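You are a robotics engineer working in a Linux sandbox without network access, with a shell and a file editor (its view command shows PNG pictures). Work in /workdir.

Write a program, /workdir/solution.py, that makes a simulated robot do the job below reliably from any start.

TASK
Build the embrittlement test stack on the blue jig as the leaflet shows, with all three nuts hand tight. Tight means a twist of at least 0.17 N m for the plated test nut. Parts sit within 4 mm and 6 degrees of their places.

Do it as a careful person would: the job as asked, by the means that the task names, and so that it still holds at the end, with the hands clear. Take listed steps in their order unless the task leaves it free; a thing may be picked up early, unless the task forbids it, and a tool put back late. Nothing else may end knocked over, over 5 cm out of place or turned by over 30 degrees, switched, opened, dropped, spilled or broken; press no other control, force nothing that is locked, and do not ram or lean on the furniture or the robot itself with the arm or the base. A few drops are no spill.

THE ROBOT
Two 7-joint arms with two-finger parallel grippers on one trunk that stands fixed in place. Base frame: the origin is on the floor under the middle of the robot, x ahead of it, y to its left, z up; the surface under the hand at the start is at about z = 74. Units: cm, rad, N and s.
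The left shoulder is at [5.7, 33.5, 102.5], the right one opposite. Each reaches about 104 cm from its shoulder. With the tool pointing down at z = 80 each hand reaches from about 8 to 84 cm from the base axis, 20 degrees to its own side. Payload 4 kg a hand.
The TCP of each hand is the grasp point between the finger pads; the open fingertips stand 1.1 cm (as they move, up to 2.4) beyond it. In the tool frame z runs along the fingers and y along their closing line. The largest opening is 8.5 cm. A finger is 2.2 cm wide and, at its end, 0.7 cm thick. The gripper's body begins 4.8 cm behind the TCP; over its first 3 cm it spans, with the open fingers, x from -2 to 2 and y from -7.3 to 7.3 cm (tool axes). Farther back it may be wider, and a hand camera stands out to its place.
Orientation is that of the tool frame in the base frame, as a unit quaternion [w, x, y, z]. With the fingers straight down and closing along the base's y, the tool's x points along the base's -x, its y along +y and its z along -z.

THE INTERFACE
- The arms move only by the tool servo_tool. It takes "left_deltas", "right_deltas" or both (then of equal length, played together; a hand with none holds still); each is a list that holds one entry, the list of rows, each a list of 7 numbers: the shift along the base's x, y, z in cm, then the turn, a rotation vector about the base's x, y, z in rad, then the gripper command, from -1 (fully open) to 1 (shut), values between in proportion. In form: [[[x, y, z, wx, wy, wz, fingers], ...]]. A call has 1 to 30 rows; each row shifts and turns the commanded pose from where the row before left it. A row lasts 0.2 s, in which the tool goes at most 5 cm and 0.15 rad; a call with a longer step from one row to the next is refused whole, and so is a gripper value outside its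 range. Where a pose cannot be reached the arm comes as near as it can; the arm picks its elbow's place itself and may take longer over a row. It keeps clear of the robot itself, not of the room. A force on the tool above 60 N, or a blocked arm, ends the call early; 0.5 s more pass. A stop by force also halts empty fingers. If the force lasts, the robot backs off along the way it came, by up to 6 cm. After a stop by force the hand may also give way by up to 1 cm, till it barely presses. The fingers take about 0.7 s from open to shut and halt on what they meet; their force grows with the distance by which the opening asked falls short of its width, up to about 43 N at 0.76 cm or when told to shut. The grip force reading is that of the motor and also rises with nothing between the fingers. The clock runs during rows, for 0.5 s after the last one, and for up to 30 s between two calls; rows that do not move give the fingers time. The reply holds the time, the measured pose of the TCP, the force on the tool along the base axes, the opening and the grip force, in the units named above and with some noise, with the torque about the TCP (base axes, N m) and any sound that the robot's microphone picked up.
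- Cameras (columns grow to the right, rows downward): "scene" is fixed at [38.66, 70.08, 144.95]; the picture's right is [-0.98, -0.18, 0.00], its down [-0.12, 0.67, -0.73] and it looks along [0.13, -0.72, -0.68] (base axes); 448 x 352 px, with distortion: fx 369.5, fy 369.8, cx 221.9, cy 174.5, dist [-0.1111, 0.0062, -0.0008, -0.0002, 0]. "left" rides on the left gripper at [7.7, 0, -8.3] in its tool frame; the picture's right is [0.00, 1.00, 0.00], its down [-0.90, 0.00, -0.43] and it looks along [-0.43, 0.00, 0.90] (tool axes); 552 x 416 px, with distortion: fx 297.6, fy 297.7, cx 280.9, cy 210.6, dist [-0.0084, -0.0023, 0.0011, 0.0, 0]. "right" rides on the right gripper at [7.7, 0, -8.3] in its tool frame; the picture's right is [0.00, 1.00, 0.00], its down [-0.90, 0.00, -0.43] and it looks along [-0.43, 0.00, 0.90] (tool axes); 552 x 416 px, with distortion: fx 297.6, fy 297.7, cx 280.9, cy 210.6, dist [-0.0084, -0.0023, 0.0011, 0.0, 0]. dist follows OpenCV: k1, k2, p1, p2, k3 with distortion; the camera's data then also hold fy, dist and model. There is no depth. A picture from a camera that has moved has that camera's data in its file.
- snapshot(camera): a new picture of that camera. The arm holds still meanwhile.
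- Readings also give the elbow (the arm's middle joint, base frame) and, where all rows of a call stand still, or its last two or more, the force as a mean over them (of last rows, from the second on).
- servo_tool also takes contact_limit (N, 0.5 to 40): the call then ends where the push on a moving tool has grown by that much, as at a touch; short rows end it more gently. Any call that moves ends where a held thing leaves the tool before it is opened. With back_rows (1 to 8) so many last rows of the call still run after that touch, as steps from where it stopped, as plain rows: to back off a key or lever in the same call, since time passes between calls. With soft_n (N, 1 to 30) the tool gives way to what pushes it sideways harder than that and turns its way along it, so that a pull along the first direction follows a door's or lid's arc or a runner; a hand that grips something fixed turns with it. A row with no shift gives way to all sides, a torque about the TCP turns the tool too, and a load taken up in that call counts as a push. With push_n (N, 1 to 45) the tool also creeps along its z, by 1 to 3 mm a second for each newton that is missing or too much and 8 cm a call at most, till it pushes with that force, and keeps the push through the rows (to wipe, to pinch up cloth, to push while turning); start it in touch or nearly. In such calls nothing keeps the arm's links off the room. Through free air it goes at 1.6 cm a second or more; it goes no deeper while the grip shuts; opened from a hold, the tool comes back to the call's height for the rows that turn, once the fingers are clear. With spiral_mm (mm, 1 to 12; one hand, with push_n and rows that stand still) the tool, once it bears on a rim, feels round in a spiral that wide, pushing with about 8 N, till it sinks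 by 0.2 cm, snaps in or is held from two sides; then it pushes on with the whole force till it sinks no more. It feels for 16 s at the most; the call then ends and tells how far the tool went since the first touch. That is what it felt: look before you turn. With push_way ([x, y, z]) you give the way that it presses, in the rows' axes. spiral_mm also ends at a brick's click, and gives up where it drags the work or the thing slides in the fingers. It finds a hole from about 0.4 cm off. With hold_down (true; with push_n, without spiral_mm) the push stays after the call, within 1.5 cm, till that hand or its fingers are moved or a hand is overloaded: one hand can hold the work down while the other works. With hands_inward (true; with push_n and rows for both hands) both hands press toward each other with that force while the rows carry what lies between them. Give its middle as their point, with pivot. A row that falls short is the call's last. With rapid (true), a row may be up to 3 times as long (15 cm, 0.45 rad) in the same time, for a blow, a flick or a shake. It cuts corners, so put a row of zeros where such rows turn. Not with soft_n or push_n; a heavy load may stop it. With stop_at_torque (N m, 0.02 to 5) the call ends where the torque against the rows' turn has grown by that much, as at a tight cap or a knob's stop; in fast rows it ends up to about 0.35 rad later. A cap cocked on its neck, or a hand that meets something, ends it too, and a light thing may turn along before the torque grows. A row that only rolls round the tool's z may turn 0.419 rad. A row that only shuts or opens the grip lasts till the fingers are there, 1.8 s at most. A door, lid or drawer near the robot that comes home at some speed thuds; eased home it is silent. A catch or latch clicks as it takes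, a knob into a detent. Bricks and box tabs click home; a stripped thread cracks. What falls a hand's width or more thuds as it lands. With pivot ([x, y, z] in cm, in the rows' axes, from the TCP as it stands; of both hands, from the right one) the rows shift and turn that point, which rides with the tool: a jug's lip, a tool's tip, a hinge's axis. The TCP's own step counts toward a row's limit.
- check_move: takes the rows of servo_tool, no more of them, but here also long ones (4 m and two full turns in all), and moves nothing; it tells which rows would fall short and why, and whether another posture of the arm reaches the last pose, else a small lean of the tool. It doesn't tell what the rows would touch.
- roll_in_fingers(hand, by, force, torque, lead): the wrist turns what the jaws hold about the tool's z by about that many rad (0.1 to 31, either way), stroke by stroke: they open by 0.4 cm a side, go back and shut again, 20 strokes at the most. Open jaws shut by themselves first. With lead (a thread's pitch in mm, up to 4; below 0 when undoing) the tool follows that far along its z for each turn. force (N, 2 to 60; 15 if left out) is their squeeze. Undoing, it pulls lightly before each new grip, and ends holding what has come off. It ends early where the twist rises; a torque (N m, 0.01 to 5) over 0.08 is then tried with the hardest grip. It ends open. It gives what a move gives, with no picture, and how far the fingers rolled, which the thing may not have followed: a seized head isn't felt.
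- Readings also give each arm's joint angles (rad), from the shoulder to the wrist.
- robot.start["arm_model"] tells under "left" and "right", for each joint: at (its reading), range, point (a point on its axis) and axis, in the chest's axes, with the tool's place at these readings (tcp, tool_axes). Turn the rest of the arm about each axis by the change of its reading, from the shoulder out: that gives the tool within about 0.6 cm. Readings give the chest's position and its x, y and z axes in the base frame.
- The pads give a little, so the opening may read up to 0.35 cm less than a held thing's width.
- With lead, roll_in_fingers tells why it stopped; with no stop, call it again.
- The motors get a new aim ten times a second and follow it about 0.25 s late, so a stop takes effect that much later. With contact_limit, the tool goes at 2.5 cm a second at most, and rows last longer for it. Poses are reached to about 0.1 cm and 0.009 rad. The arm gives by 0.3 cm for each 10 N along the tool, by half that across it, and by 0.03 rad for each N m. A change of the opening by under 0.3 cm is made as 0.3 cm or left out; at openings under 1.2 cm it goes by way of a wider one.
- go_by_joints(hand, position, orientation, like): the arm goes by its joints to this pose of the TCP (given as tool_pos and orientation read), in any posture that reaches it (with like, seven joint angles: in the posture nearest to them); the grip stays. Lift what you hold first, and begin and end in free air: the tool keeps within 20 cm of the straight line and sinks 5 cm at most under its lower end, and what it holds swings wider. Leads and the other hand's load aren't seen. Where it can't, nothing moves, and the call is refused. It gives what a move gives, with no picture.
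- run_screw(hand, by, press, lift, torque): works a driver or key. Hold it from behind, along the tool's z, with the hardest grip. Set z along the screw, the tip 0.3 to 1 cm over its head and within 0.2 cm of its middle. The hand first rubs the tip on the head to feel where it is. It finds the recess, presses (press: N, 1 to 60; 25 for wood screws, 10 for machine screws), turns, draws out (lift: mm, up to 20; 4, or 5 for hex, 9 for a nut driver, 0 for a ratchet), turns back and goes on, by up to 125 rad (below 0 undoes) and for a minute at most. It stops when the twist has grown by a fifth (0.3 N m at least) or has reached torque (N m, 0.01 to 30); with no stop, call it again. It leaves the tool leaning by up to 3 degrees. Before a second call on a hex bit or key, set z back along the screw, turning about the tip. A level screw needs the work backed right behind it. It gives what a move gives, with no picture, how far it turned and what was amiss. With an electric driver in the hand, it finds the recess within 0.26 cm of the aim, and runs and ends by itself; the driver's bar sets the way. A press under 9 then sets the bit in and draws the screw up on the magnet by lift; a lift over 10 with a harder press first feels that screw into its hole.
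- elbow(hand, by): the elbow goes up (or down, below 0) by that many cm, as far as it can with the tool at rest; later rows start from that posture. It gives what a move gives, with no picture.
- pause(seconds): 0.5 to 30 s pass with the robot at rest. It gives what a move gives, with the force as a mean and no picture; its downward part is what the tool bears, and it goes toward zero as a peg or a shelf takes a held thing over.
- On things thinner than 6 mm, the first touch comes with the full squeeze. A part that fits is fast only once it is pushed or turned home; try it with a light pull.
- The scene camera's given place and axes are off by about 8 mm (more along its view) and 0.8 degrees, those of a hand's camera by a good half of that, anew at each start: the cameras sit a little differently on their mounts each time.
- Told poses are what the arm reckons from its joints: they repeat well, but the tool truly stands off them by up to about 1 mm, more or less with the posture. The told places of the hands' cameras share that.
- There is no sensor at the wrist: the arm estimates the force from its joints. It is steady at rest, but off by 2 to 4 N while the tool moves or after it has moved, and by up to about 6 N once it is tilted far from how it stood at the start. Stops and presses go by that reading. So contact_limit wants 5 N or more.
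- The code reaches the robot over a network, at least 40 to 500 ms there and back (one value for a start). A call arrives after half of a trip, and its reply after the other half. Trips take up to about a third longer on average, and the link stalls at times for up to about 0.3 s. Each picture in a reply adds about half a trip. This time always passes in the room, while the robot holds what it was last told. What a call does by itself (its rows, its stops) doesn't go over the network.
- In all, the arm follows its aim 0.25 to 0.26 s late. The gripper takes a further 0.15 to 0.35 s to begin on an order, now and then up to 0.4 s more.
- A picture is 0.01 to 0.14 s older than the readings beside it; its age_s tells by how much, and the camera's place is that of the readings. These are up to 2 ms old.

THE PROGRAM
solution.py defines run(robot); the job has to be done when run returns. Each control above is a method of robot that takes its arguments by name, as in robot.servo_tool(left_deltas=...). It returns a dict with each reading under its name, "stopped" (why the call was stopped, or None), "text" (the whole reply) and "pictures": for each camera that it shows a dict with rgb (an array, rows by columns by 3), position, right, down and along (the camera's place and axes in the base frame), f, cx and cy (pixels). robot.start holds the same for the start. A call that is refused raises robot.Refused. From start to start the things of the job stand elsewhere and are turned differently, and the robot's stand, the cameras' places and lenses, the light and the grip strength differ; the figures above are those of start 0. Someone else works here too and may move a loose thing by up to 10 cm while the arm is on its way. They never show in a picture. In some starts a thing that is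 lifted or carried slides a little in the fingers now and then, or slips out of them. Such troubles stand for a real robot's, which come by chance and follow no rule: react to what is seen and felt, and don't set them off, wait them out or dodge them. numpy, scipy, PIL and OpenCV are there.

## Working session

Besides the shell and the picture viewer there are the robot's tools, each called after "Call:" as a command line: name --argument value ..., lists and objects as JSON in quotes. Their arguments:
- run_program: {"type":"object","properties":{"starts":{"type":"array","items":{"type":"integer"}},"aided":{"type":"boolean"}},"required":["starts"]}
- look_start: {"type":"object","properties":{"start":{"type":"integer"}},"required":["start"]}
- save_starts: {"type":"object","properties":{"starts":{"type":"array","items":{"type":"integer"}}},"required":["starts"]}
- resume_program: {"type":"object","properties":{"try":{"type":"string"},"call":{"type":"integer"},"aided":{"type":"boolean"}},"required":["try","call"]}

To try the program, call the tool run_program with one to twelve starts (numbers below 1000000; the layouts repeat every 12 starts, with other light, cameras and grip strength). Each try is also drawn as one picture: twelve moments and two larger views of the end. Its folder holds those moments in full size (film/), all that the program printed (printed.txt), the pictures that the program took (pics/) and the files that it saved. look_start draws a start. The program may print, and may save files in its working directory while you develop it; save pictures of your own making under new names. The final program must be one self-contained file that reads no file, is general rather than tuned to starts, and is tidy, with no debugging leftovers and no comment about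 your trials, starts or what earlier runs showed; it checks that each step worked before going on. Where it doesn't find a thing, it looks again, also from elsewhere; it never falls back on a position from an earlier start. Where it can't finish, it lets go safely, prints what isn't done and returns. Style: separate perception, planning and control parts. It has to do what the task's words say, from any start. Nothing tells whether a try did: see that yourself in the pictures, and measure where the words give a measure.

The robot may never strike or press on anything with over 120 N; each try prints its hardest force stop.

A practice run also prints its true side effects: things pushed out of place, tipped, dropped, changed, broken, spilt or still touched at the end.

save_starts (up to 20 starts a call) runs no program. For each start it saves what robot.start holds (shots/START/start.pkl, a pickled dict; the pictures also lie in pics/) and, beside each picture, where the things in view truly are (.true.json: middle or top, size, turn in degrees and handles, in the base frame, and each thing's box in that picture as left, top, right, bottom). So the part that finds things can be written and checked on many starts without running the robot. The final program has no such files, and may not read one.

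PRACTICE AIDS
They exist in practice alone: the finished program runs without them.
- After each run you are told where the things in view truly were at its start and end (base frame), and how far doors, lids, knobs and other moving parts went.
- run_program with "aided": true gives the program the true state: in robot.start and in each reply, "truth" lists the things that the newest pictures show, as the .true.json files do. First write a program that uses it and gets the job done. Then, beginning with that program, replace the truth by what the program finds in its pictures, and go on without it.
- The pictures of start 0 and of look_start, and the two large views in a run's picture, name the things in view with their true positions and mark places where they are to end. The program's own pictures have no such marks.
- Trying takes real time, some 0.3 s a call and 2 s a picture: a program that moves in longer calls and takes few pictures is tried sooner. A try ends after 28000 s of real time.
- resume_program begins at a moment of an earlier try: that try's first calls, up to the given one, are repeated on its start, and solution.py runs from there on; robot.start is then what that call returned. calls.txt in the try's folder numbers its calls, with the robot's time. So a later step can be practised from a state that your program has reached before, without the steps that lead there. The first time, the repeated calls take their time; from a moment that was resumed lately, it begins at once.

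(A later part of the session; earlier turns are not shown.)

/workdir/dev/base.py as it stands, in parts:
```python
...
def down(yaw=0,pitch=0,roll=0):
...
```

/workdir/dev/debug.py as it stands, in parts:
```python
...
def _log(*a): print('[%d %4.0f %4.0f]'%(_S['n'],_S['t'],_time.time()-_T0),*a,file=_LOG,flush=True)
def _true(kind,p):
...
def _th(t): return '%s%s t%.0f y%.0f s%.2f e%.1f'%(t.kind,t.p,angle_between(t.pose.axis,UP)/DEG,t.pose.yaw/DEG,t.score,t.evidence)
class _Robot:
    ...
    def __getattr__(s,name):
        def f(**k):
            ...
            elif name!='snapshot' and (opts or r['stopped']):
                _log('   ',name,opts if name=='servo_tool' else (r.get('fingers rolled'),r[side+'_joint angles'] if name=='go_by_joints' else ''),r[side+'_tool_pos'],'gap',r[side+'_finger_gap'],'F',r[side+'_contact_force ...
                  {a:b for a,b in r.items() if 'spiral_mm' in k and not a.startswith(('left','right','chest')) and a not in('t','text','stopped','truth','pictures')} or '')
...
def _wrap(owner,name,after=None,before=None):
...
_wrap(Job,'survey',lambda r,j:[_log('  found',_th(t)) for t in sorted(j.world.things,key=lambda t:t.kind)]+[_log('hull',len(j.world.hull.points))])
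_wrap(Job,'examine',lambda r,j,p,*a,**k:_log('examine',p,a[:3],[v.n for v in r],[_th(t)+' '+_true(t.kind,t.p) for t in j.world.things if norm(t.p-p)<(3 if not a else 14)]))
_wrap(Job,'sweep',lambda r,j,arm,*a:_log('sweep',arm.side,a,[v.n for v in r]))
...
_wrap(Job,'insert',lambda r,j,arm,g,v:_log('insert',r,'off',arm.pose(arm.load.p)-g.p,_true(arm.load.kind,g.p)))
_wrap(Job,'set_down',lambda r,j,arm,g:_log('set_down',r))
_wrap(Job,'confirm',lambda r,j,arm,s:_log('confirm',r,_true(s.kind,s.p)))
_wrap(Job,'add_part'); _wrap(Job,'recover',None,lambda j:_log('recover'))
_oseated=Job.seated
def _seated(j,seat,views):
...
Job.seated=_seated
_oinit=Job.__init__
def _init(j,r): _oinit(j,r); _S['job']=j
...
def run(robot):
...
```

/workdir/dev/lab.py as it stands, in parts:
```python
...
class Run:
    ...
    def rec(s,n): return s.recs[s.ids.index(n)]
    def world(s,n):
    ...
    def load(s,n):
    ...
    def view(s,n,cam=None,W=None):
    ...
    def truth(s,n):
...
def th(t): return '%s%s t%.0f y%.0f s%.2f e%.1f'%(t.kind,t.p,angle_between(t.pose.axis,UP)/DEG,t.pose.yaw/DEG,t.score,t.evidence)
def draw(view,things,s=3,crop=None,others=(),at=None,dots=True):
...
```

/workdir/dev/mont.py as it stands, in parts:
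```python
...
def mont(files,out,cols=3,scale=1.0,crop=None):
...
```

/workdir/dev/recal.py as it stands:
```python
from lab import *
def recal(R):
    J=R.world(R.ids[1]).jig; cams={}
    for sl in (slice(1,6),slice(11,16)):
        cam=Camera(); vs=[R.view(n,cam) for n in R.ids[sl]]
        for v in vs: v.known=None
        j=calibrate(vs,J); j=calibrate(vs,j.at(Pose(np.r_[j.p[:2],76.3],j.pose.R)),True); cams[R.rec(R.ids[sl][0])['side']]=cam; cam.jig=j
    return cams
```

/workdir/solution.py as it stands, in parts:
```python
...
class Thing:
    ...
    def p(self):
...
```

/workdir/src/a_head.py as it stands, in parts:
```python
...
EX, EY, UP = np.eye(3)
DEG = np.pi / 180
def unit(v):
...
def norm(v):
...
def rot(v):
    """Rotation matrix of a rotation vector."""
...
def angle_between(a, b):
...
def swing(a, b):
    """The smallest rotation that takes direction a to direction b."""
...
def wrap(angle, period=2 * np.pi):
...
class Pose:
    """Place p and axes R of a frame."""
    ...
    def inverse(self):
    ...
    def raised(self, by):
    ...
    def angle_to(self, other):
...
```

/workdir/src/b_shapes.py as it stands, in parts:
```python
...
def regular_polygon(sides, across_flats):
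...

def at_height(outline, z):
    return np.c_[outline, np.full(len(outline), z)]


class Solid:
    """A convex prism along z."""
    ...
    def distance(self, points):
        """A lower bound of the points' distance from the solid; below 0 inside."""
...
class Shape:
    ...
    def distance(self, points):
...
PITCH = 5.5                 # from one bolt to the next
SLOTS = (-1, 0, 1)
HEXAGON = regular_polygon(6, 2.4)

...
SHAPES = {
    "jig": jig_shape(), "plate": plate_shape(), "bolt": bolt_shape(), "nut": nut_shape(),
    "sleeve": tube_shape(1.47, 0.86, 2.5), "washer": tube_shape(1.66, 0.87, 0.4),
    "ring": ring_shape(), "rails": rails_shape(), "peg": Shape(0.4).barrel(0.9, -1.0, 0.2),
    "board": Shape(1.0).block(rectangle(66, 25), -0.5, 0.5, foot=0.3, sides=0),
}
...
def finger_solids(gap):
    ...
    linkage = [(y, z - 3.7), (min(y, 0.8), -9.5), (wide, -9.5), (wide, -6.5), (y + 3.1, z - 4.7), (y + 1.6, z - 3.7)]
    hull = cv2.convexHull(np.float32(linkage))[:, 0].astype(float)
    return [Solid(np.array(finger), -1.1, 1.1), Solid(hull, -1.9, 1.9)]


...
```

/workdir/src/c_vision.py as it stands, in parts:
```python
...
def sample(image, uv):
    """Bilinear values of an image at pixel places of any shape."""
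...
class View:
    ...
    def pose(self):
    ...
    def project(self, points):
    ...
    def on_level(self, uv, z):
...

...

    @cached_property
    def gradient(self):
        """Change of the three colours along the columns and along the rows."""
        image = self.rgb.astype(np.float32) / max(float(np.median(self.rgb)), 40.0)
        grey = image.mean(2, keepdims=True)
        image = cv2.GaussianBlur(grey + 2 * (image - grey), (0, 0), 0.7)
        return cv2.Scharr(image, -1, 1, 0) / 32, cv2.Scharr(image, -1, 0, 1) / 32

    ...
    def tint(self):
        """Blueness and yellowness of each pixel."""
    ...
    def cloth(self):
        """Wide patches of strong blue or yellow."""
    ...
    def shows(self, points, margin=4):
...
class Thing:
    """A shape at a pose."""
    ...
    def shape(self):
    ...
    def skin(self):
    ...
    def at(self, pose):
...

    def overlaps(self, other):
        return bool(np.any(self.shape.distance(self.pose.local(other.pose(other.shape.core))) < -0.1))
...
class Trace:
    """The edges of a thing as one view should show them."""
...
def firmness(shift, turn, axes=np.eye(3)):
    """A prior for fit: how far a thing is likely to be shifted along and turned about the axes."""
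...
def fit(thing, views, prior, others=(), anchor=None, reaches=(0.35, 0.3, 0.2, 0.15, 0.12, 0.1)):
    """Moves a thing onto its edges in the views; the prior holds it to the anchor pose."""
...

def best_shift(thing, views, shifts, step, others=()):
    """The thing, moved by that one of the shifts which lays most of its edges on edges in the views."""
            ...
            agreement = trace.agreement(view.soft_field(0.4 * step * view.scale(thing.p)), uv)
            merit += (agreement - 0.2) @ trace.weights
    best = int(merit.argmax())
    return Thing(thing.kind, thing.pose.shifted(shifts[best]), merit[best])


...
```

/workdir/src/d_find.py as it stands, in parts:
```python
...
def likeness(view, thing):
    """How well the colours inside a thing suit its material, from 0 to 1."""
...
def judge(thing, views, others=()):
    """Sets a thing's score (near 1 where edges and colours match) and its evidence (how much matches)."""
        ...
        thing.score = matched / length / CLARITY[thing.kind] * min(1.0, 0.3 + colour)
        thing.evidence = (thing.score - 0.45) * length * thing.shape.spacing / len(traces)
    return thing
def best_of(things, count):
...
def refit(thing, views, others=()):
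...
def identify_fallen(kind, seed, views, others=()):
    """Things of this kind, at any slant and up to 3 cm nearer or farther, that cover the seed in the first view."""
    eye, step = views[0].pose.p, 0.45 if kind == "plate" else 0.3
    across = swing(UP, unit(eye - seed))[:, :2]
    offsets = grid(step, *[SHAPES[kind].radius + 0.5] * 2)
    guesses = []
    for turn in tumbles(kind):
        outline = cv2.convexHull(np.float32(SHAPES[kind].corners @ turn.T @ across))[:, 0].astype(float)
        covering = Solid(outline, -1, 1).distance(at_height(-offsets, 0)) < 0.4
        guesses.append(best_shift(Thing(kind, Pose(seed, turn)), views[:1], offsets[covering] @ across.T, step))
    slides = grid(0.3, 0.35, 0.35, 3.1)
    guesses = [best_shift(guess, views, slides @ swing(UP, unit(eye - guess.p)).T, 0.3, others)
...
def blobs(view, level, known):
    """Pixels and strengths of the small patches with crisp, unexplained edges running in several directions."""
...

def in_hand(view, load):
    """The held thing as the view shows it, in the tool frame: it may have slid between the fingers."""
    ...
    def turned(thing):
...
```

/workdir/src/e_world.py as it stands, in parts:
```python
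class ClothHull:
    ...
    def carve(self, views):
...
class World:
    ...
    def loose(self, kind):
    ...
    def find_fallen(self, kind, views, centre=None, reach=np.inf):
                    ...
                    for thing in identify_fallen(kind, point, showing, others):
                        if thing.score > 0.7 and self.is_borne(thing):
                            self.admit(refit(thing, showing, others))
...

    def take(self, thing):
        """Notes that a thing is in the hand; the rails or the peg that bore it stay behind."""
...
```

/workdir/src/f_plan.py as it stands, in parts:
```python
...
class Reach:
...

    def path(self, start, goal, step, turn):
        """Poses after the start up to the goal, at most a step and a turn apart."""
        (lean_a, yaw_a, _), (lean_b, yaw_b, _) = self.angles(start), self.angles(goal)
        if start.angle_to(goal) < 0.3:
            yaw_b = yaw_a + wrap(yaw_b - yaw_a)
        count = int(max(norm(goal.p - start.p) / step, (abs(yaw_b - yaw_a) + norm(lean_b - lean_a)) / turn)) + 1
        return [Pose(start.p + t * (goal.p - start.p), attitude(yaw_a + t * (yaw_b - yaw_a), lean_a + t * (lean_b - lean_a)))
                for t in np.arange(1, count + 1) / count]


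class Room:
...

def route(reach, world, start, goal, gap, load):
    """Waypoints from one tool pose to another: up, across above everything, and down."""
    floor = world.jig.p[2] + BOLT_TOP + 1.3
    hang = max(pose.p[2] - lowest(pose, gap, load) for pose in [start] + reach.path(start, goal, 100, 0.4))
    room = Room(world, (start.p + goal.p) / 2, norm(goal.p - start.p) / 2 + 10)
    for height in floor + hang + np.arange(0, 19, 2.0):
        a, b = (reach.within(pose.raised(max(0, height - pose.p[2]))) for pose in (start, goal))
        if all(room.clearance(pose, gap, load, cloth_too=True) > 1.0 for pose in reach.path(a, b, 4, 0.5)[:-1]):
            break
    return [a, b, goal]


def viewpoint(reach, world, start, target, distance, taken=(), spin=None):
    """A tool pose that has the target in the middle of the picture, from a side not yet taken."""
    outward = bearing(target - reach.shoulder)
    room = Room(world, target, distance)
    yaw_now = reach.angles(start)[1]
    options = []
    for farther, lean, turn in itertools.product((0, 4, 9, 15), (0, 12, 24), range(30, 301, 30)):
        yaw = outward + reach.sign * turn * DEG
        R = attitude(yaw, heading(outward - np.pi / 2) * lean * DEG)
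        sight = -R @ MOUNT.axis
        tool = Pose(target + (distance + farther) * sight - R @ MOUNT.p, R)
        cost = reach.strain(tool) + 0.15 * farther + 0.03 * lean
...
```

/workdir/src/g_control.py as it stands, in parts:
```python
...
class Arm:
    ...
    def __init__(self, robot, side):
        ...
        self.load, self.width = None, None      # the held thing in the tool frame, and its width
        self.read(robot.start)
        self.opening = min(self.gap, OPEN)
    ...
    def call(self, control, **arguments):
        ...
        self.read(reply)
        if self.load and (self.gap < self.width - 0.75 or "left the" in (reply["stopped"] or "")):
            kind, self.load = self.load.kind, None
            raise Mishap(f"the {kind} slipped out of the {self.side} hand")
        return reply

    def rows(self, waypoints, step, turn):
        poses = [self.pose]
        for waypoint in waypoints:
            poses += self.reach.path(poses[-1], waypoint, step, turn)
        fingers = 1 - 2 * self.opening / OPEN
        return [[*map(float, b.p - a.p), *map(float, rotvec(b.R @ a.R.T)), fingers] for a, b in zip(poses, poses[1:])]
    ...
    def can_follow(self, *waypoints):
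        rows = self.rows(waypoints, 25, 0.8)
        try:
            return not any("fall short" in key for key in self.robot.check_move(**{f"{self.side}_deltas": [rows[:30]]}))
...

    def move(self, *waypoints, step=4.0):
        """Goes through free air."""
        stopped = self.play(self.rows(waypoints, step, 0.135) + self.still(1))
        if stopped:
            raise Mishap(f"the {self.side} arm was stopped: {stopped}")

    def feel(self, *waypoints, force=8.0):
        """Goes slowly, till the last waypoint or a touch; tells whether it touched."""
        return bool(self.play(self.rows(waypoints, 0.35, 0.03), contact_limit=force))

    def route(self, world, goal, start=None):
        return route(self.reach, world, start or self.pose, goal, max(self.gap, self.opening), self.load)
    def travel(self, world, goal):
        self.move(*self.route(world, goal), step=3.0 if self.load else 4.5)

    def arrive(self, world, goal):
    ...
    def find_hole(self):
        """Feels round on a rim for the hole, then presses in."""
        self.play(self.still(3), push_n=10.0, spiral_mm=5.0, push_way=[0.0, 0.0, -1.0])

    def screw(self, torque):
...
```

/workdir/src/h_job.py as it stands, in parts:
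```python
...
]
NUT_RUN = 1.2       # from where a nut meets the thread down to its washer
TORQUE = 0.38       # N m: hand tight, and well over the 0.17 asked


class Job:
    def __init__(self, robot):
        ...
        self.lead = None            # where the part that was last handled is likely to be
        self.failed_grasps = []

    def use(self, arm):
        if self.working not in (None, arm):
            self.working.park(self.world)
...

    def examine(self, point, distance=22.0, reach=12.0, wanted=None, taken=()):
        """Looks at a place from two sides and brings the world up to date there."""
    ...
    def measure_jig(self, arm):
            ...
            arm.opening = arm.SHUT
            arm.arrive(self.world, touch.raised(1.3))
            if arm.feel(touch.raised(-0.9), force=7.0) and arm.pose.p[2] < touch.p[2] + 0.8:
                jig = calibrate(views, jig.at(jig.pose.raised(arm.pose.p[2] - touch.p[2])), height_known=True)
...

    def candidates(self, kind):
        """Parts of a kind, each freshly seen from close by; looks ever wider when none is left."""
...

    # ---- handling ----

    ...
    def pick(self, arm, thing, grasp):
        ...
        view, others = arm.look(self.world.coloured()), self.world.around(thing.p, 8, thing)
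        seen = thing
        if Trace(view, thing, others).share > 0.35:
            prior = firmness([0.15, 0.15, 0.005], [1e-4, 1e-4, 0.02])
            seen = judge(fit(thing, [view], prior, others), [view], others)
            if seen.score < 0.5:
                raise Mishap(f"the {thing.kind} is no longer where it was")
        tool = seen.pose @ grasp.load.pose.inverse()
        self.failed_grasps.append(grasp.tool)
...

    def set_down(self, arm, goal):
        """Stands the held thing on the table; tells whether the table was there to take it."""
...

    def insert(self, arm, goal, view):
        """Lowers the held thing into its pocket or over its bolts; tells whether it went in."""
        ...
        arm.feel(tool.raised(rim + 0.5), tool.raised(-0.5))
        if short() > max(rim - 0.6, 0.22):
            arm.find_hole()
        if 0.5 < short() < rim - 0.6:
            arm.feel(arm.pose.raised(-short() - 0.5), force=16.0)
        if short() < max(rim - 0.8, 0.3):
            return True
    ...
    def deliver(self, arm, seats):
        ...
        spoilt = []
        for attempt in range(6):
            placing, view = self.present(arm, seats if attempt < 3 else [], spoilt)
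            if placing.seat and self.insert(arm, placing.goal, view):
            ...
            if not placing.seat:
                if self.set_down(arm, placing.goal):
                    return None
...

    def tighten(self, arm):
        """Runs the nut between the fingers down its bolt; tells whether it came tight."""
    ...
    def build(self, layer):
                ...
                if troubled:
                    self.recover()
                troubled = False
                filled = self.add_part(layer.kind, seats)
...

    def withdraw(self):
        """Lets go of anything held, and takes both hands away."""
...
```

View /workdir/v/a.png

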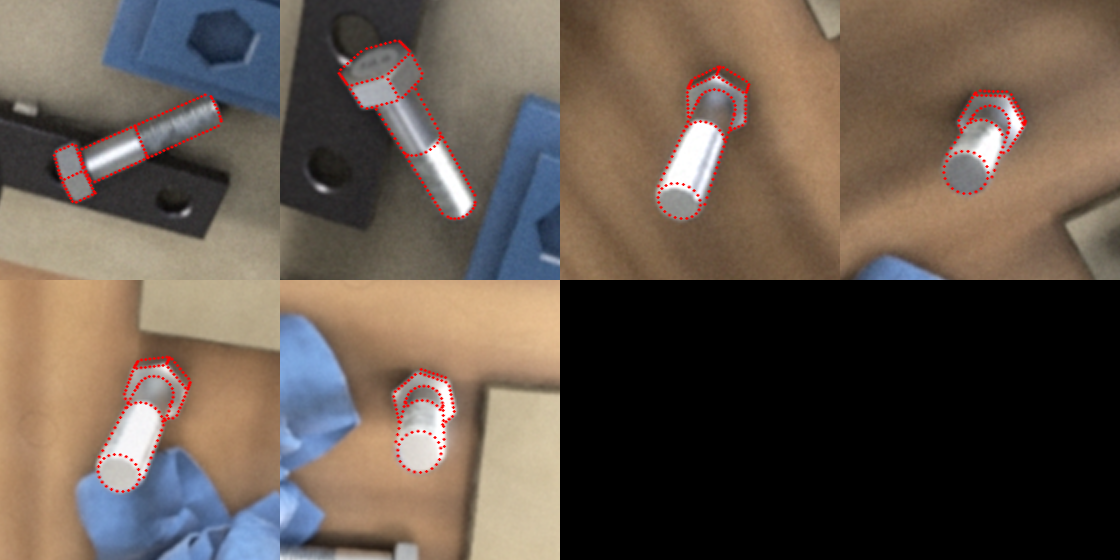

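```bash
cd /workdir; cat > dev/t16.py <<'EOF'
from recal import *
R=Run('012_start21'); cams=recal(R); p=np.array([52.5,20.7,76.8]); W=R.world(213)
ids=[n for n in R.ids if n>148 and not R.load(n) and R.view(n).shows(p[None],60)[0]]; print(ids)
print([th(t) for t in W.around(p,5)])
ims=[]
for ids in ((213,215),tuple(ids[3:6]),tuple(ids[-3:])):
    vs=[R.view(n,cams[R.rec(n)['side']],W) for n in ids]
    for v in vs: print(v.n,'dist %.0f'%norm(v.pose.p-p),[(v.on_level(uv,75.7),round(float(s),2)) for uv,s in blobs(v,74,[W.jig,*W.things]) if norm(v.on_level(uv,76.8)-p)<3], v.cloth[tuple(np.int32(v.project(p))[::-1])])
    ts=identify_fallen('sleeve',p+[.5,.5,0],vs,W.around(p,12)); ts=best_of(ts,3); print([(th(t),W.is_borne(t)) for t in ts])
    ims+=[draw(v,ts[:1],4,35) for v in vs[:2]]
mont(ims,'/workdir/v/a.png',6,0.75)
EOF
cd dev; python3 t16.py
```

```text
[210, 213, 215, 217, 235, 239, 259, 261]
['ring[52.84 20.5  75.56] t0 y-0 s1.02 e11.3', 'ring[52.92 26.97 75.42] t3 y-0 s1.24 e12.7']
213 dist 36 [] False
215 dist 30 [(array([53.62, 19.78, 75.7 ]), 0.17)] False
[('sleeve[53.11 21.18 76.89] t91 y46 s0.55 e1.4', np.True_), ('sleeve[52.65 21.58 73.77] t50 y4 s0.54 e0.5', np.False_), ('sleeve[52.61 21.48 73.98] t43 y23 s0.54 e0.6', np.False_)]
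217 dist 34 [(array([52.4 , 20.18, 75.7 ]), 0.22), (array([50.35, 21.5 , 75.7 ]), 0.26)] False
235 dist 35 [(array([54.45, 23.37, 75.7 ]), 0.29)] False
239 dist 23 [(array([53.34, 19.9 , 75.7 ]), 0.28)] False
[('sleeve[52.47 20.68 76.82] t70 y137 s0.77 e4.2', np.True_), ('sleeve[52.6  20.58 77.01] t74 y-120 s0.52 e1.1', np.True_), ('sleeve[52.49 20.65 76.96] t72 y-132 s0.47 e0.4', np.True_)]
239 dist 23 [(array([53.34, 19.9 , 75.7 ]), 0.28)] False
259 dist 22 [(array([53.61, 19.86, 75.7 ]), 0.18)] False
261 dist 41 [(array([52.3 , 22.38, 75.7 ]), 0.22), (array([49.84, 19.15, 75.7 ]), 0.29)] False
[('sleeve[52.5  20.85 76.2 ] t101 y53 s0.60 e2.2', np.False_), ('sleeve[52.5  20.85 76.2 ] t79 y-127 s0.60 e2.2', np.False_), ('sleeve[52.92 21.16 76.59] t72 y-129 s0.56 e1.8', np.True_)]
```

View /workdir/v/a.png

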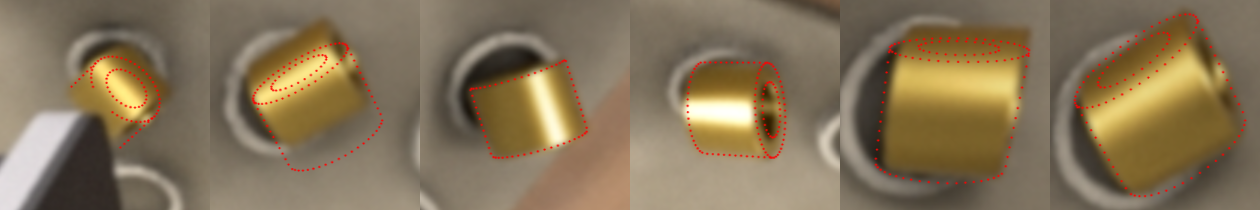

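```bash
cd /workdir; python3 - <<'EOF'
s=open('src/c_vision.py').read()
s=s.replace('''        """Change of the three colours along the columns and along the rows."""
        image = self.rgb.astype(np.float32) / max(float(np.median(self.rgb)), 40.0)
        grey = image.mean(2, keepdims=True)
        image = cv2.GaussianBlur(grey + 2 * (image - grey), (0, 0), 0.7)
''','''        """Change of the colours along the columns and along the rows; brass counts as a colour of its own."""
        image = self.rgb.astype(np.float32) / max(float(np.median(self.rgb)), 40.0)
        grey = image.mean(2, keepdims=True)
        brass = ndimage.grey_closing(ndimage.grey_opening(np.clip(self.tint[..., 1] - 0.2, 0, 0.33), 3), 5)
        image = np.dstack([cv2.GaussianBlur(grey + 2 * (image - grey), (0, 0), 0.7), 4 * brass])
''')
open('src/c_vision.py','w').write(s)
EOF
cd dev; python3 t16.py | grep sleeve; cat > t17.py <<'EOF'
from recal import *
import re
for name in ('012_start21','012_start22'):
    R=Run(name); cams=recal(R)
    for l in open(R.dir+'/log.txt'):
        m=re.search(r"examine .*\(\) \[(\d+), (\d+)\] \['sleeve",l)
        if m:
            ids=[int(m[1]),int(m[2])]; W=R.world(ids[0]); vs=[R.view(n,cams[R.rec(n)['side']],W) for n in ids]
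            T=min((t for t in R.truth(ids[1]) if t.kind=='sleeve'),key=lambda t:norm(vs[0].project(t.p)-vs[0].centre))
            t=refit(Thing('sleeve',Pose(T.p+[.15,-.1,0])),vs); print(th(t),t.p-T.p,T.tilt)
EOF
python3 t17.py
```

```text
[('sleeve[53.   21.75 74.63] t65 y-131 s0.59 e1.2', np.False_), ('sleeve[52.45 20.95 75.32] t44 y46 s0.51 e0.7', np.False_), ('sleeve[52.85 21.59 74.09] t33 y37 s0.50 e0.4', np.False_)]
[('sleeve[52.51 20.69 76.63] t72 y135 s0.66 e2.9', np.True_), ('sleeve[52.77 20.98 76.31] t52 y-129 s0.46 e0.2', np.False_), ('sleeve[52.58 20.62 76.59] t44 y25 s0.45 e-0.0', np.True_)]
[('sleeve[52.86 21.26 75.89] t68 y-127 s0.57 e1.8', np.False_), ('sleeve[52.88 21.35 75.83] t76 y-123 s0.53 e1.1', np.False_), ('sleeve[52.84 21.26 75.82] t30 y1 s0.49 e0.7', np.False_)]
sleeve[52.98 37.54 76.2 ] t0 y-0 s0.96 e9.3 [-0.02 -0.06  0.  ] 0
sleeve[69.68 37.56 76.19] t0 y0 s0.92 e8.5 [-0.02 -0.04 -0.01] 0
sleeve[75.48 31.7  75.8 ] t0 y-0 s0.51 e1.1 [ 0.28 -0.1   0.  ] 27
sleeve[39.44 -1.07 75.19] t0 y0 s0.89 e8.0 [-0.06 -0.07 -0.01] 0
sleeve[56.78 27.49 76.19] t0 y0 s0.97 e9.6 [-0.02 -0.01 -0.01] 0
sleeve[60.55  7.97 76.19] t0 y-0 s0.97 e9.5 [-0.05 -0.03 -0.01] 0
sleeve[64.99 15.53 76.19] t0 y0 s1.00 e10.1 [-0.01 -0.07 -0.01] 0
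sleeve[74.98  9.07 76.18] t0 y-0 s0.98 e9.6 [-0.02 -0.03 -0.02] 0
```

View /workdir/v/a.png

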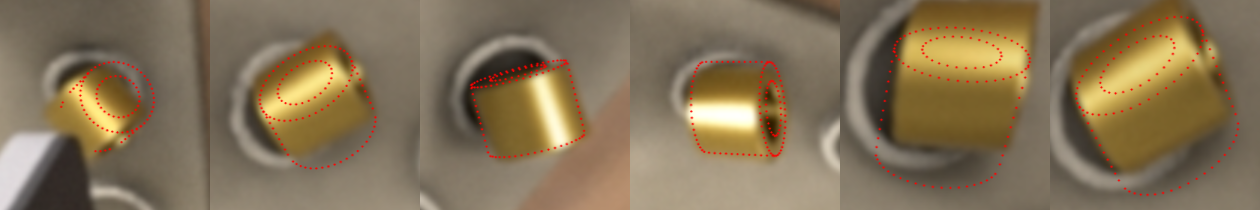

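```bash
cd /workdir; python3 - <<'EOF'
s=open('src/c_vision.py').read()
s=s.replace('''        brass = ndimage.grey_closing(ndimage.grey_opening(np.clip(self.tint[..., 1] - 0.2, 0, 0.33), 3), 5)
        image = np.dstack([cv2.GaussianBlur(grey + 2 * (image - grey), (0, 0), 0.7), 4 * brass])
''','''        image = np.dstack([cv2.GaussianBlur(grey + 2 * (image - grey), (0, 0), 0.7), self.brass])
''')
s=s.replace('''    @cached_property
    def cloth(self):''','''    @cached_property
    def brass(self):
        """From 0 to 1 for each pixel, with the highlights filled in."""
        return ndimage.grey_closing(ndimage.grey_opening(np.clip(3 * self.tint[..., 1] - 0.6, 0, 1), 3), 5)

    @cached_property
    def cloth(self):''')
s=s.replace('''    def overlaps(self, other):''','''    def profile(self, eye):
        """The plane that faces the eye (two axes) and the thing's convex outline in it."""
        plane = swing(UP, unit(eye - self.p))[:, :2]
        return plane, Solid(convex_outline(self.shape.corners @ self.pose.R.T @ plane), -1, 1)

    def overlaps(self, other):''')
s=s.replace('''def best_shift(''','''def brass_contrast(thing, view, shifts):
    """For each shift, how much more brass there is just inside a thing's outline than just outside it."""
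    plane, outline = thing.profile(view.pose.p)
    ways = unit(regular_polygon(24, 1))
    reach = (outline.offsets[:-2] / np.maximum(ways @ outline.side_normals[:, :2].T, 1e-6)).min(1)
    inner, outer = (sample(view.brass, view.project(thing.p + (reach + by)[:, None] * ways @ plane.T + shifts[:, None]))
                    for by in (-0.25, 0.25))
    return np.mean(inner - outer, 1)


def best_shift(''')
s=s.replace('''            merit += (agreement - 0.2) @ trace.weights
''','''            merit += (agreement - 0.2) @ trace.weights
            if thing.kind == "sleeve":
                merit += 90 * brass_contrast(thing, view, shifts)
''')
open('src/c_vision.py','w').write(s)
s=open('src/b_shapes.py').read()
s=s.replace('''def at_height(''','''def convex_outline(points):
    return cv2.convexHull(np.float32(points))[:, 0].astype(float)


def at_height(''')
s=s.replace('''    hull = cv2.convexHull(np.float32(linkage))[:, 0].astype(float)
    return [Solid(np.array(finger), -1.1, 1.1), Solid(hull, -1.9, 1.9)]''','''    return [Solid(np.array(finger), -1.1, 1.1), Solid(convex_outline(linkage), -1.9, 1.9)]''')
open('src/b_shapes.py','w').write(s)
s=open('src/d_find.py').read()
s=s.replace('''    across = swing(UP, unit(eye - seed))[:, :2]
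''','')
s=s.replace('''        outline = cv2.convexHull(np.float32(SHAPES[kind].corners @ turn.T @ across))[:, 0].astype(float)
        covering = Solid(outline, -1, 1).distance(at_height(-offsets, 0)) < 0.4
        guesses.append(best_shift(Thing(kind, Pose(seed, turn)), views[:1], offsets[covering] @ across.T, step))
''','''        guess = Thing(kind, Pose(seed, turn))
        plane, outline = guess.profile(eye)
        covering = outline.distance(at_height(-offsets, 0)) < 0.4
        guesses.append(best_shift(guess, views[:1], offsets[covering] @ plane.T, step))
''')
open('src/d_find.py','w').write(s)
EOF
cd dev; python3 t16.py | grep sleeve; cat >> t16.py <<'EOF'
    
t=Thing('sleeve',Pose([52.48,20.68,76.82],rot(UP*136*DEG)@rot(EY*69*DEG)))
ims=[]
for n in (215,235,239,259,261):
    v=R.view(n,cams['left'],W); print(n,th(judge(t,[v],W.around(p,12))),brass_contrast(t,v,np.zeros((1,3))),likeness(v,t)); ims.append(draw(v,[t],4,35,W.around(p,12)))
    v.rgb=np.uint8(np.dstack([v.brass]*3)*255); ims.append(draw(v,[t],4,35))
mont(ims[::2]+ims[1::2],'/workdir/v/a.png',5,0.8)
EOF
python3 t16.py | tail -5
```

```text
[('sleeve[52.51 20.47 77.25] t74 y42 s0.65 e2.4', np.True_), ('sleeve[52.29 20.2  77.29] t47 y49 s0.58 e1.8', np.True_), ('sleeve[52.59 21.19 75.16] t73 y42 s0.49 e0.3', np.False_)]
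[('sleeve[52.5  20.7  76.64] t71 y135 s0.69 e3.2', np.True_), ('sleeve[52.52 20.69 76.63] t72 y141 s0.68 e3.2', np.True_), ('sleeve[52.64 20.57 76.74] t73 y-128 s0.49 e0.6', np.True_)]
[('sleeve[52.43 20.73 76.66] t70 y137 s0.80 e4.0', np.True_), ('sleeve[52.53 20.78 76.16] t77 y-128 s0.54 e1.3', np.False_), ('sleeve[52.53 20.82 76.2 ] t91 y-131 s0.54 e1.1', np.True_)]
215 sleeve[52.48 20.68 76.82] t69 y136 s0.62 e2.0 [0.69] 0.919265627861023
235 sleeve[52.48 20.68 76.82] t69 y136 s0.59 e2.4 [0.64] 0.8514725565910339
239 sleeve[52.48 20.68 76.82] t69 y136 s0.82 e4.0 [0.95] 0.9893761873245239
259 sleeve[52.48 20.68 76.82] t69 y136 s0.77 e3.5 [0.84] 0.9458467364311218
261 sleeve[52.48 20.68 76.82] t69 y136 s0.62 e2.8 [0.62] 0.883141815662384
```

View /workdir/v/a.png

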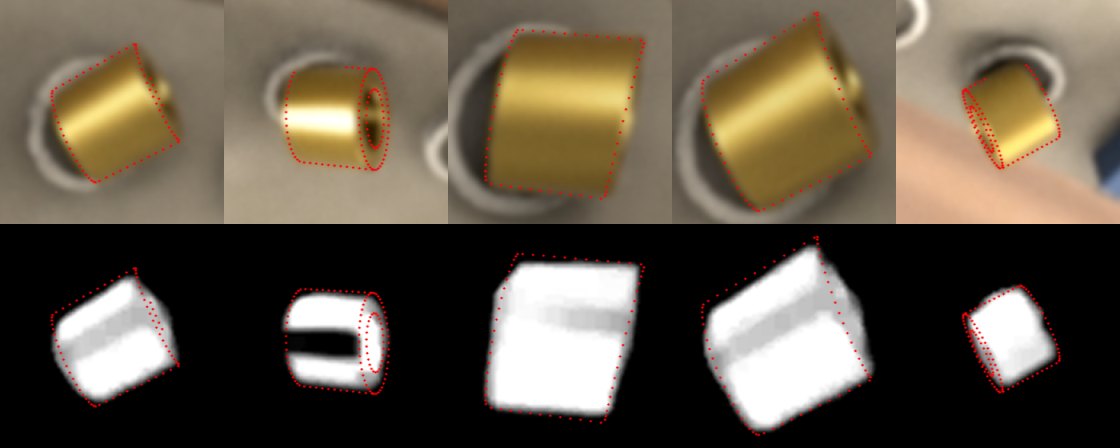

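```bash
cd /workdir; python3 - <<'EOF'
s=open('src/c_vision.py').read()
s=s.replace("np.clip(3 * self.tint[..., 1] - 0.6, 0, 1)","np.clip(4 * self.tint[..., 1] - 0.75, 0, 1)")
open('src/c_vision.py','w').write(s)
s=open('src/d_find.py').read()
s=s.replace('''        thing.evidence = (thing''','''        if thing.kind == "sleeve":
            thing.score += 0.4 * (np.mean([brass_contrast(thing, t.view, np.zeros((1, 3))) for t in traces]) - 0.5)
        thing.evidence = (thing''')
open('src/d_find.py','w').write(s)
s=open('src/e_world.py').read()
s=s.replace("if thing.score > 0.7 and self.is_borne(thing):","if thing.score > 0.65 and self.is_borne(thing):")
open('src/e_world.py','w').write(s)

s=open('src/f_plan.py').read()
a=s.index("def route("); b=s.index("def viewpoint(")
s=s[:a]+'''def route(reach, world, start, goal, gap, load):
    """Waypoints from one tool pose to another: up, across, and down.

    An empty hand stays above everything that could stand on the table. A part is carried no higher
    than what is known to be in its way.
    """
    low = load is not None and not world.misses("bolt")
    floor = world.table + 4.8 if low else world.jig.p[2] + BOLT_TOP + 1.3
    room = Room(world, (start.p + goal.p) / 2, norm(goal.p - start.p) / 2 + 12)
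    poses = [start] + reach.path(start, goal, 3.0, 0.3)
    heights = []
    for pose in poses:
        least = max(0, floor - lowest(pose, gap, load))
        lifts = (lift for lift in least + np.arange(0, 18, 1.0)
                 if room.clearance(reach.within(pose.raised(lift)), gap, load, cloth_too=True) > 1.2)
        heights.append(pose.p[2] + (least if pose is poses[-1] or pose is start else next(lifts, least + 18)))
    heights = ndimage.maximum_filter1d(heights, 3)
    steps = np.abs(np.subtract.outer(*[np.arange(len(poses))] * 2))
    heights = np.max(heights - (2.5 if load else 0.5) * steps, 1)
    return [reach.within(pose.raised(height - pose.p[2])) for pose, height in zip(poses, heights)] + [goal]


'''+s[b:]
s=s.replace('''    def path(self, start, goal, step, turn):
        """Poses after the start up to the goal, at most a step and a turn apart."""
        (lean_a, yaw_a, _), (lean_b, yaw_b, _) = self.angles(start), self.angles(goal)
        if start.angle_to(goal) < 0.3:
            yaw_b = yaw_a + wrap(yaw_b - yaw_a)
        count = int(max(norm(goal.p - start.p) / step, (abs(yaw_b - yaw_a) + norm(lean_b - lean_a)) / turn)) + 1
        return [Pose(start.p + t * (goal.p - start.p), attitude(yaw_a + t * (yaw_b - yaw_a), lean_a + t * (lean_b - lean_a)))
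                for t in np.arange(1, count + 1) / count]
''','''    def path(self, waypoints, step, turn):
        """Poses along the waypoints, from the first to the last, evenly spaced and at most a step and a turn apart."""
        marks = []
        for i, pose in enumerate(waypoints):
            lean, yaw, _ = self.angles(pose)
            if i and waypoints[i - 1].angle_to(pose) < 0.45:
                yaw = marks[-1][3] + wrap(yaw - marks[-1][3])
            marks.append(np.r_[pose.p, yaw, lean])
        legs = [max(norm(leg[:3]) / step, (abs(leg[3]) + norm(leg[4:])) / turn, 1e-6) for leg in np.diff(marks, axis=0)]
        times = np.r_[0, np.cumsum(legs)]
        even = np.linspace(0, times[-1], int(times[-1]) + 2)
        return [Pose(mark[:3], attitude(mark[3], mark[4:]))
                for mark in np.transpose([np.interp(even, times, column) for column in np.transpose(marks)])]
''')
s=s.replace("poses = [start] + reach.path(start, goal, 3.0, 0.3)","poses = reach.path([start, goal], 3.0, 0.3)")
s=s.replace("(least if pose is poses[-1] or pose is start else","(least if pose in (poses[0], poses[-1]) else")
open('src/f_plan.py','w').write(s)

s=open('src/g_control.py').read()
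s=s.replace('''        poses = [self.pose]
        for waypoint in waypoints:
            poses += self.reach.path(poses[-1], waypoint, step, turn)
''','''        poses = self.reach.path([self.pose, *waypoints], step, turn)
''')
s=s.replace('''        rows = self.rows(waypoints, 25, 0.8)
''','''        rows = self.rows(waypoints, 12, 0.6)
''')
s=s.replace('''        self.move(*self.route(world, goal), step=3.0 if self.load else 4.5)
''','''        """Goes by a free way; the way up at its start and the way down at its end are kept straight."""
        up, *across, over, goal = self.route(world, goal)
        step = 2.5 if self.load else 4.5
        legs = [[self.pose, up], [up, *across, over], [over, goal]]
        self.run([row for leg in legs if norm(leg[0].p - leg[-1].p) + leg[0].angle_to(leg[-1]) > 1e-3
                  for row in self.rows(leg, step, 0.135)])
''')
s=s.replace('''    def rows(self, waypoints, step, turn):
        poses = self.reach.path([self.pose, *waypoints], step, turn)
''','''    def rows(self, waypoints, step, turn):
        poses = self.reach.path(waypoints, step, turn)
''')
s=s.replace("rows = self.rows(waypoints, 12, 0.6)","rows = self.rows([self.pose, *waypoints], 12, 0.6)")
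s=s.replace('''    def move(self, *waypoints, step=4.0):
        """Goes through free air."""
        stopped = self.play(self.rows(waypoints, step, 0.135) + self.still(1))
        if stopped:
            raise Mishap(f"the {self.side} arm was stopped: {stopped}")

    def feel(self, *waypoints, force=8.0):
        """Goes slowly, till the last waypoint or a touch; tells whether it touched."""
        return bool(self.play(self.rows(waypoints, 0.35, 0.03), contact_limit=force))
''','''    def run(self, rows):
        """Plays rows through free air."""
        stopped = self.play(rows + self.still(1))
        if stopped:
            raise Mishap(f"the {self.side} arm was stopped: {stopped}")

    def move(self, goal, step=4.0):
        self.run(self.rows([self.pose, goal], step, 0.135))

    def feel(self, *waypoints, force=8.0):
        """Goes slowly, till the last waypoint or a touch; tells whether it touched."""
        legs = itertools.pairwise([self.pose, *waypoints])
        return bool(self.play([row for leg in legs for row in self.rows(leg, 0.35, 0.03)], contact_limit=force))
''')
s=s.replace('''        """Feels round on a rim for the hole, then presses in."""
        self.play(self.still(3), push_n=10.0, spiral_mm=5.0, push_way=[0.0, 0.0, -1.0])
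''','''        """Feels round on a rim for the hole, then presses in; tells whether it felt the hole."""
        return "sank" in (self.play(self.still(3), push_n=10.0, spiral_mm=5.0, push_way=[0.0, 0.0, -1.0]) or "")
''')
s=s.replace('"left the" in','"left the tool" in')
open('src/g_control.py','w').write(s)

s=open('src/h_job.py').read()
s=s.replace('''        self.failed_grasps = []

''','''        self.failed_grasps = []
        self.unseen_at = None       # where a part could not be made out from above the grasp

''',1)
s=s.replace('''    def examine(self, point, distance=22.0, reach=12.0, wanted=None, taken=()):''','''    def examine(self, point, wanted, distance=22.0, reach=12.0, taken=()):''')
s=s.replace('''            arm.arrive(self.world, touch.raised(1.3))
            if arm.feel(touch.raised(-0.9), force=7.0) and arm.pose.p[2] < touch.p[2] + 0.8:''','''            arm.arrive(self.world, touch.raised(2.2))
            if arm.feel(touch.raised(-1.5), force=7.0) and arm.pose.p[2] < touch.p[2] + 1.5:''')
a=s.index("    def candidates("); b=s.index("    # ---- handling")
s=s[:a]+'''    def search_near(self, kind, place):
        """Looks about a place, ever wider, till no part of a kind is missing."""
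        taken = []
        for distance in (25, 31, 38):
            if self.world.misses(kind):
                taken += [view.pose.p for view in self.examine(place, kind, distance, distance - 8, taken)]

    def candidates(self, kind):
        """Parts of a kind, each freshly seen from close by; the whole table is searched when none is left."""
        def confirmed():
            examined = []
            while waiting := [t for t in self.world.loose(kind) if all(norm(t.p - p) > 1.5 for p in examined)]:
                place = min(waiting, key=lambda t: self.lead is None or norm(t.p - self.lead) > 12).p
                self.examine(place, kind)
                found = [t for t in self.world.loose(kind) if norm(t.p - place) < 2.5][:1]
                examined += [place] + [t.p for t in found]
                if not found:
                    self.lead = place
                    self.search_near(kind, place)
                yield from found

        yield from confirmed()
        for distance, spins, shift in ((33, (120, 30), 0), (26, (60, 150), -6), (26, (210, 30), 5)):
            for arm in sorted(self.arms.values(), key=lambda arm: arm is not self.working):
                views = self.sweep(arm, distance, spins, shift)
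                self.world.hull.carve(views)
                self.world.discover(views)
                self.world.find_fallen(kind, views)
                yield from confirmed()

'''+s[b:]
s=s.replace('''        seen = thing
        if Trace(view, thing, others).share > 0.35:
            prior = firmness([0.15, 0.15, 0.005], [1e-4, 1e-4, 0.02])
            seen = judge(fit(thing, [view], prior, others), [view], others)
            if seen.score < 0.5:
                raise Mishap(f"the {thing.kind} is no longer where it was")
''','''        seen = judge(fit(thing, [view], firmness([0.15, 0.15, 0.005], [1e-4, 1e-4, 0.02]), others), [view], others)
        if seen.score < 0.55 or Trace(view, thing, others).share < 0.3:
            if self.unseen_at is None or norm(self.unseen_at - thing.p) > 0.5:
                self.unseen_at = thing.p
                raise Mishap(f"the {thing.kind} is not to be seen where it was")
            seen = thing
''')
a=s.index("    def set_down("); b=s.index("    def insert(")
s=s[:a]+'''    def set_down(self, arm, goal, insist):
        """Stands the held thing on the table, unless it meets something higher; tells whether it did."""
        tool = goal @ arm.load.pose.inverse()
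        arm.move(tool.raised(1.5), step=1.5)
        arm.feel(tool.raised(self.world.table - lowest(tool, arm.gap) - 0.1), force=7.0)
        if arm.pose.p[2] > tool.p[2] + 1.0 and not insist:
            arm.move(tool.raised(4), step=1.5)
            return False
        thing = Thing(arm.load.kind, goal, score=1.0)
        arm.let_go(1.8)
        arm.move(arm.pose.raised(thing.skin[:, 2].max() + 1.5 - lowest(arm.pose, arm.opening)), step=2.0)
        self.world.things.append(thing)
        self.lead = thing.p
        return True

'''+s[b:]
s=s.replace('''        if short() > max(rim - 0.6, 0.22):
            arm.find_hole()
''','''        found = short() > max(rim - 0.6, 0.22) and arm.find_hole()
''')
s=s.replace("if short() < max(rim - 0.8, 0.3):","if short() < max(rim - 0.8, 0.6 if found else 0.3):")
s=s.replace('''        for attempt in range(6):
            placing, view = self.present(arm, seats if attempt < 3 else [], spoilt)''','''        for attempt in range(5):
            placing, view = self.present(arm, seats if attempt < 2 else [], spoilt)''')
s=s.replace("if self.set_down(arm, placing.goal):","if self.set_down(arm, placing.goal, insist=len(spoilt) > 1):")
a=s.index("    def tighten("); b=s.index("    def withdraw(")
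s=s[:a]+'''    def rise(self, arm):
        """Lifts the hand straight up, till it is clear of the bolts."""
        lift = self.world.jig.p[2] + BOLT_TOP + 1.5 - lowest(arm.pose, arm.opening)
        if lift > 0:
            arm.move(arm.reach.within(arm.pose.raised(lift)), step=2.0)

    def tighten(self, arm):
        """Runs the nut between the fingers down its bolt, till it is tight."""
        if not any(arm.screw(TORQUE) for _ in range(5)):
            raise Mishap("the nut did not come tight")

    def retighten(self, nut):
        """Takes hold of a nut that is on its bolt already, and tightens it."""
        options = [(arm.reach.strain(tool, 9), arm, tool) for arm in self.arms.values()
                   for tool, hold, cost in grip_poses(nut) if hold is HOLDS["nut"][0] and cost < 0.1]
        _, arm, tool = min(options, key=lambda option: option[0])
        self.use(arm).opening = 3.8
        arm.arrive(self.world, tool.raised(3))
        arm.feel(tool.raised(2.8), tool)
        self.tighten(arm)
        self.rise(arm)

    def confirm(self, arm, seat):
        """Looks at a seat, from up to three sides; a part that sits in it joins the stack."""
        views = []
        for _ in range(3):
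            views += self.look_at(arm, seat.p, 20, [view.pose.p for view in views])
            part = in_seat(seat, views, self.world.around(seat.p, 10))
            if part and abs(part.p[2] - seat.p[2]) < 0.35:
                self.world.seat(seat, part)
                return
        raise Mishap(f"the {seat.kind} does not sit as it should")

    def add_part(self, kind, seats):
        """Brings one part into its seat, or at least a step nearer to it."""
        arm, thing, grasp = self.choose_grasp(kind, seats)
        self.pick(arm, thing, grasp)
        seat = self.deliver(arm, seats)
        if seat:
            self.lead = seat.p
            if kind == "nut":
                self.tighten(arm)
            else:
                arm.let_go()
            self.rise(arm)
            self.confirm(arm, seat)
            self.lead = None

    def free_hand(self):
        """Gets the working hand empty and clear of everything."""
        arm = self.working
        if arm.load:
            self.deliver(arm, [])
        elif arm.lost_at is not None:
            self.lead, arm.lost_at = np.r_[arm.lost_at[:2], self.world.table + 1.5], None
        self.rise(arm)

    def recover(self, kind, seats):
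        """After a mishap, finds out where the part has got to: it may also be in one of the seats."""
        self.free_hand()
        if not self.world.misses(kind) or self.lead is None:
            return
        if norm((self.lead - self.world.jig.p)[:2]) < 13:
            arm, views = self.nearest_arm(self.world.jig.p), []
            for _ in range(2):
                views += self.look_at(arm, self.world.jig.p + 4 * UP, 23, [view.pose.p for view in views])
            for seat in seats:
                part = in_seat(seat, views, self.world.around(seat.p, 10))
                if part and kind == "nut":
                    self.retighten(part)
                    self.confirm(self.working, seat)
                elif part and abs(part.p[2] - seat.p[2]) < 0.35:
                    self.world.seat(seat, part)
        self.search_near(kind, self.lead)

    def build(self, layer):
        seats = [Thing(layer.kind, self.world.jig.pose @ Pose([slot * PITCH, 0, layer.height])) for slot in layer.slots]
        troubled = False
        for _ in range(10 + 6 * len(seats)):
            free = [seat for seat in seats if not self.world.is_filled(seat)]
            if not free:
                return
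            try:
                if troubled:
                    self.recover(layer.kind, free)
                else:
                    self.add_part(layer.kind, free)
                troubled = False
            except Mishap as mishap:
                print(f"Trying anew: {mishap}")
                troubled = True
        raise GiveUp(f"too many attempts at {layer.name} failed")

'''+s[b:]
s=s.replace('''                self.recover()
                self.working.park''','''                self.free_hand()
                self.working.park''')
s=s.replace("NUT_RUN = 1.2       # from where a nut meets the thread down to its washer\n","")
open('src/h_job.py','w').write(s)

s=open('src/b_shapes.py').read()
s=s.replace("SLOTS = (-1, 0, 1)\n","NUT_RUN = 1.2               # from where a nut meets the thread down to its washer\nSLOTS = (-1, 0, 1)\n")
open('src/b_shapes.py','w').write(s)
s=open('src/g_control.py').read()
s=s.replace('''        self.read(robot.start)''','''        self.lost_at = None                     # where a held thing last left the hand
        self.read(robot.start)''')
s=s.replace('''            kind, self.load = self.load.kind, None
''','''            kind, self.lost_at, self.load = self.load.kind, self.pose(self.load.p), None
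''')
open('src/g_control.py','w').write(s)
s=open('src/d_find.py').read()
s=s.replace('''def in_hand(''','''def in_seat(seat, views, others):
    """The part that the views show upright in a seat or, for a nut, on the thread above it; else None."""
    heights = np.arange(0, NUT_RUN + 0.3, 0.3) if seat.kind == "nut" else [0]
    guesses = [turned.at(turned.pose.raised(height)) for turned in spins(seat) for height in heights]
    prior = firmness([0.05, 0.05, 0.3], [0.01, 0.01, 0.2])
    part = max((judge(fit(guess, views, prior, others), views, others) for guess in guesses), key=merit)
    upright = norm((part.p - seat.p)[:2]) < 0.3 and angle_between(part.pose.axis, UP) < 4 * DEG
    return part.at(Pose(part.p, rot(UP * part.pose.yaw))) if upright and part.score > 0.6 else None


def in_hand(''')
open('src/d_find.py','w').write(s)
s=open('src/e_world.py').read()
s=s.replace('''    def take(self''','''    def is_filled(self, seat):
        return any(t.kind == seat.kind and norm(t.p - seat.p) < 1 for t in self.stack)

    def seat(self, seat, part):
        self.things = [t for t in self.things if t.kind != part.kind or norm(t.p - part.p) > 1.5]
        self.stack.append(part.at(Pose(seat.p, part.pose.R)))

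    def take(self''')
open('src/e_world.py','w').write(s)

s=open('dev/debug.py').read()
a=s.index("_oseated=Job.seated"); b=s.index("_oinit=Job.__init__")
s=s[:a]+'''_wrap(_G,'in_seat',lambda r,seat,vs,o:_log('in_seat',[v.n for v in vs],r and ('d',r.p-seat.p,'s%.2f'%r.score),_true(seat.kind,seat.p)))
_wrap(World,'find_fallen',lambda r,w,k,vs,*a:_log('find_fallen',k,[v.n for v in vs],[_th(t) for t in w.loose(k)]))
_wrap(Job,'retighten',None,lambda j,n:_log('retighten',_th(n)))
'''+s[b:]
s=s.replace("_wrap(Job,'confirm',lambda r,j,arm,s:_log('confirm',r,_true(s.kind,s.p)))\n","")
s=s.replace("lambda j:_log('recover')","lambda j,*a:_log('recover')")
s=s.replace("lambda r,j,arm,g:_log('set_down',r)","lambda r,j,arm,g,**k:_log('set_down',r)")
s=s.replace("_log('examine',p,a[:3],[v.n for v in r],[_th(t)+' '+_true(t.kind,t.p) for t in j.world.things if norm(t.p-p)<(3 if not a else 14)])","_log('examine',p,a[:2],[v.n for v in r],[_th(t)+' '+_true(t.kind,t.p) for t in j.world.things if norm(t.p-p)<3 or len(a)>1 and t.kind==a[0]])")
s=s.replace("(r['stopped'] or '').replace(","(r['stopped'] or '').replace('; the commanded pose is now the measured one','').replace(")
open('dev/debug.py','w').write(s)
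EOF
cat > dev/lg.sh <<'EOF'
#!/bin/bash
# usage: lg.sh RUN  -> compact log
grep -v "  found\|calibrate\|go_by\|find_jig" /workdir/runs/$1*/log.txt | sed 's/servo_tool //; s/contact_limit/cl/; s/    */ /g; s/stopped in row//' | cut -c1-${2:-220}
EOF
chmod +x dev/lg.sh; cat > dev/t18.py <<'EOF'
from recal import *
import time
st=pickle.load(open('/workdir/shots/21/start.pkl','rb')); R=Run('012_start21'); W=R.world(146 if 146 in R.ids else 143); reach=Reach(st,'left')
load=Thing('sleeve',Pose([0,0,1.7],DOWN)); a=Pose([53,37.5,80.5],attitude(1.0,np.zeros(3))); b=Pose([54.5,-.5,88.8],attitude(0.2,np.zeros(3)))
W.things=[t for t in W.things if norm(t.p-a.p)>5]
t=time.time(); r=route(reach,W,a,b,3,load); print(time.time()-t,np.array([p.p for p in r]).T)
t=time.time(); r=route(reach,W,b,Pose([70,20,84],attitude(3.0,np.zeros(3))),8.5,None); print(time.time()-t,np.array([p.p for p in r]).T)
EOF
cd dev; python3 t18.py; python3 t16.py | grep "^\[('sl"; cd ..; ./build.sh dev/debug.py
```

```text
[('sleeve[52.65 20.71 76.83] t73 y139 s0.74 e2.6', np.True_), ('sleeve[52.55 20.45 77.29] t73 y42 s0.71 e3.1', np.True_), ('sleeve[52.32 20.22 77.24] t46 y49 s0.65 e2.8', np.True_)]
[('sleeve[52.51 20.69 76.67] t72 y141 s0.82 e5.1', np.True_), ('sleeve[52.5  20.69 76.67] t71 y136 s0.82 e4.7', np.True_), ('sleeve[52.57 20.61 76.54] t74 y-121 s0.52 e1.0', np.True_)]
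[('sleeve[52.44 20.77 76.7 ] t69 y138 s0.91 e4.7', np.True_), ('sleeve[52.55 20.82 76.24] t91 y-131 s0.67 e2.7', np.True_), ('sleeve[52.55 20.82 76.23] t89 y49 s0.67 e2.7', np.True_)]
2011 solution.pyTraceback (most recent call last):
  File "/workdir/dev/t18.py", line 3, in <module>
    st=pickle.load(open('/workdir/shots/21/start.pkl','rb')); R=Run('012_start21'); W=R.world(146 if 146 in R.ids else 143); reach=Reach(st,'left')
                                                                                      ~~~~~~~^^^^^^^^^^^^^^^^^^^^^^^^^^^^^^
  File "/workdir/dev/lab.py", line 23, in world
    w=s.rec(n)['world']; W=World(_thing(w['jig'][0])); W.stack=[_thing(r) for r in w['stack']]; W.things=[_thing(r) for r in w['things']]; return W
      ~~~~~^^^
  File "/workdir/dev/lab.py", line 21, in rec
    def rec(s,n): return s.recs[s.ids.index(n)]
                                ~~~~~~~~~~~^^^
ValueError: 143 is not in list
```

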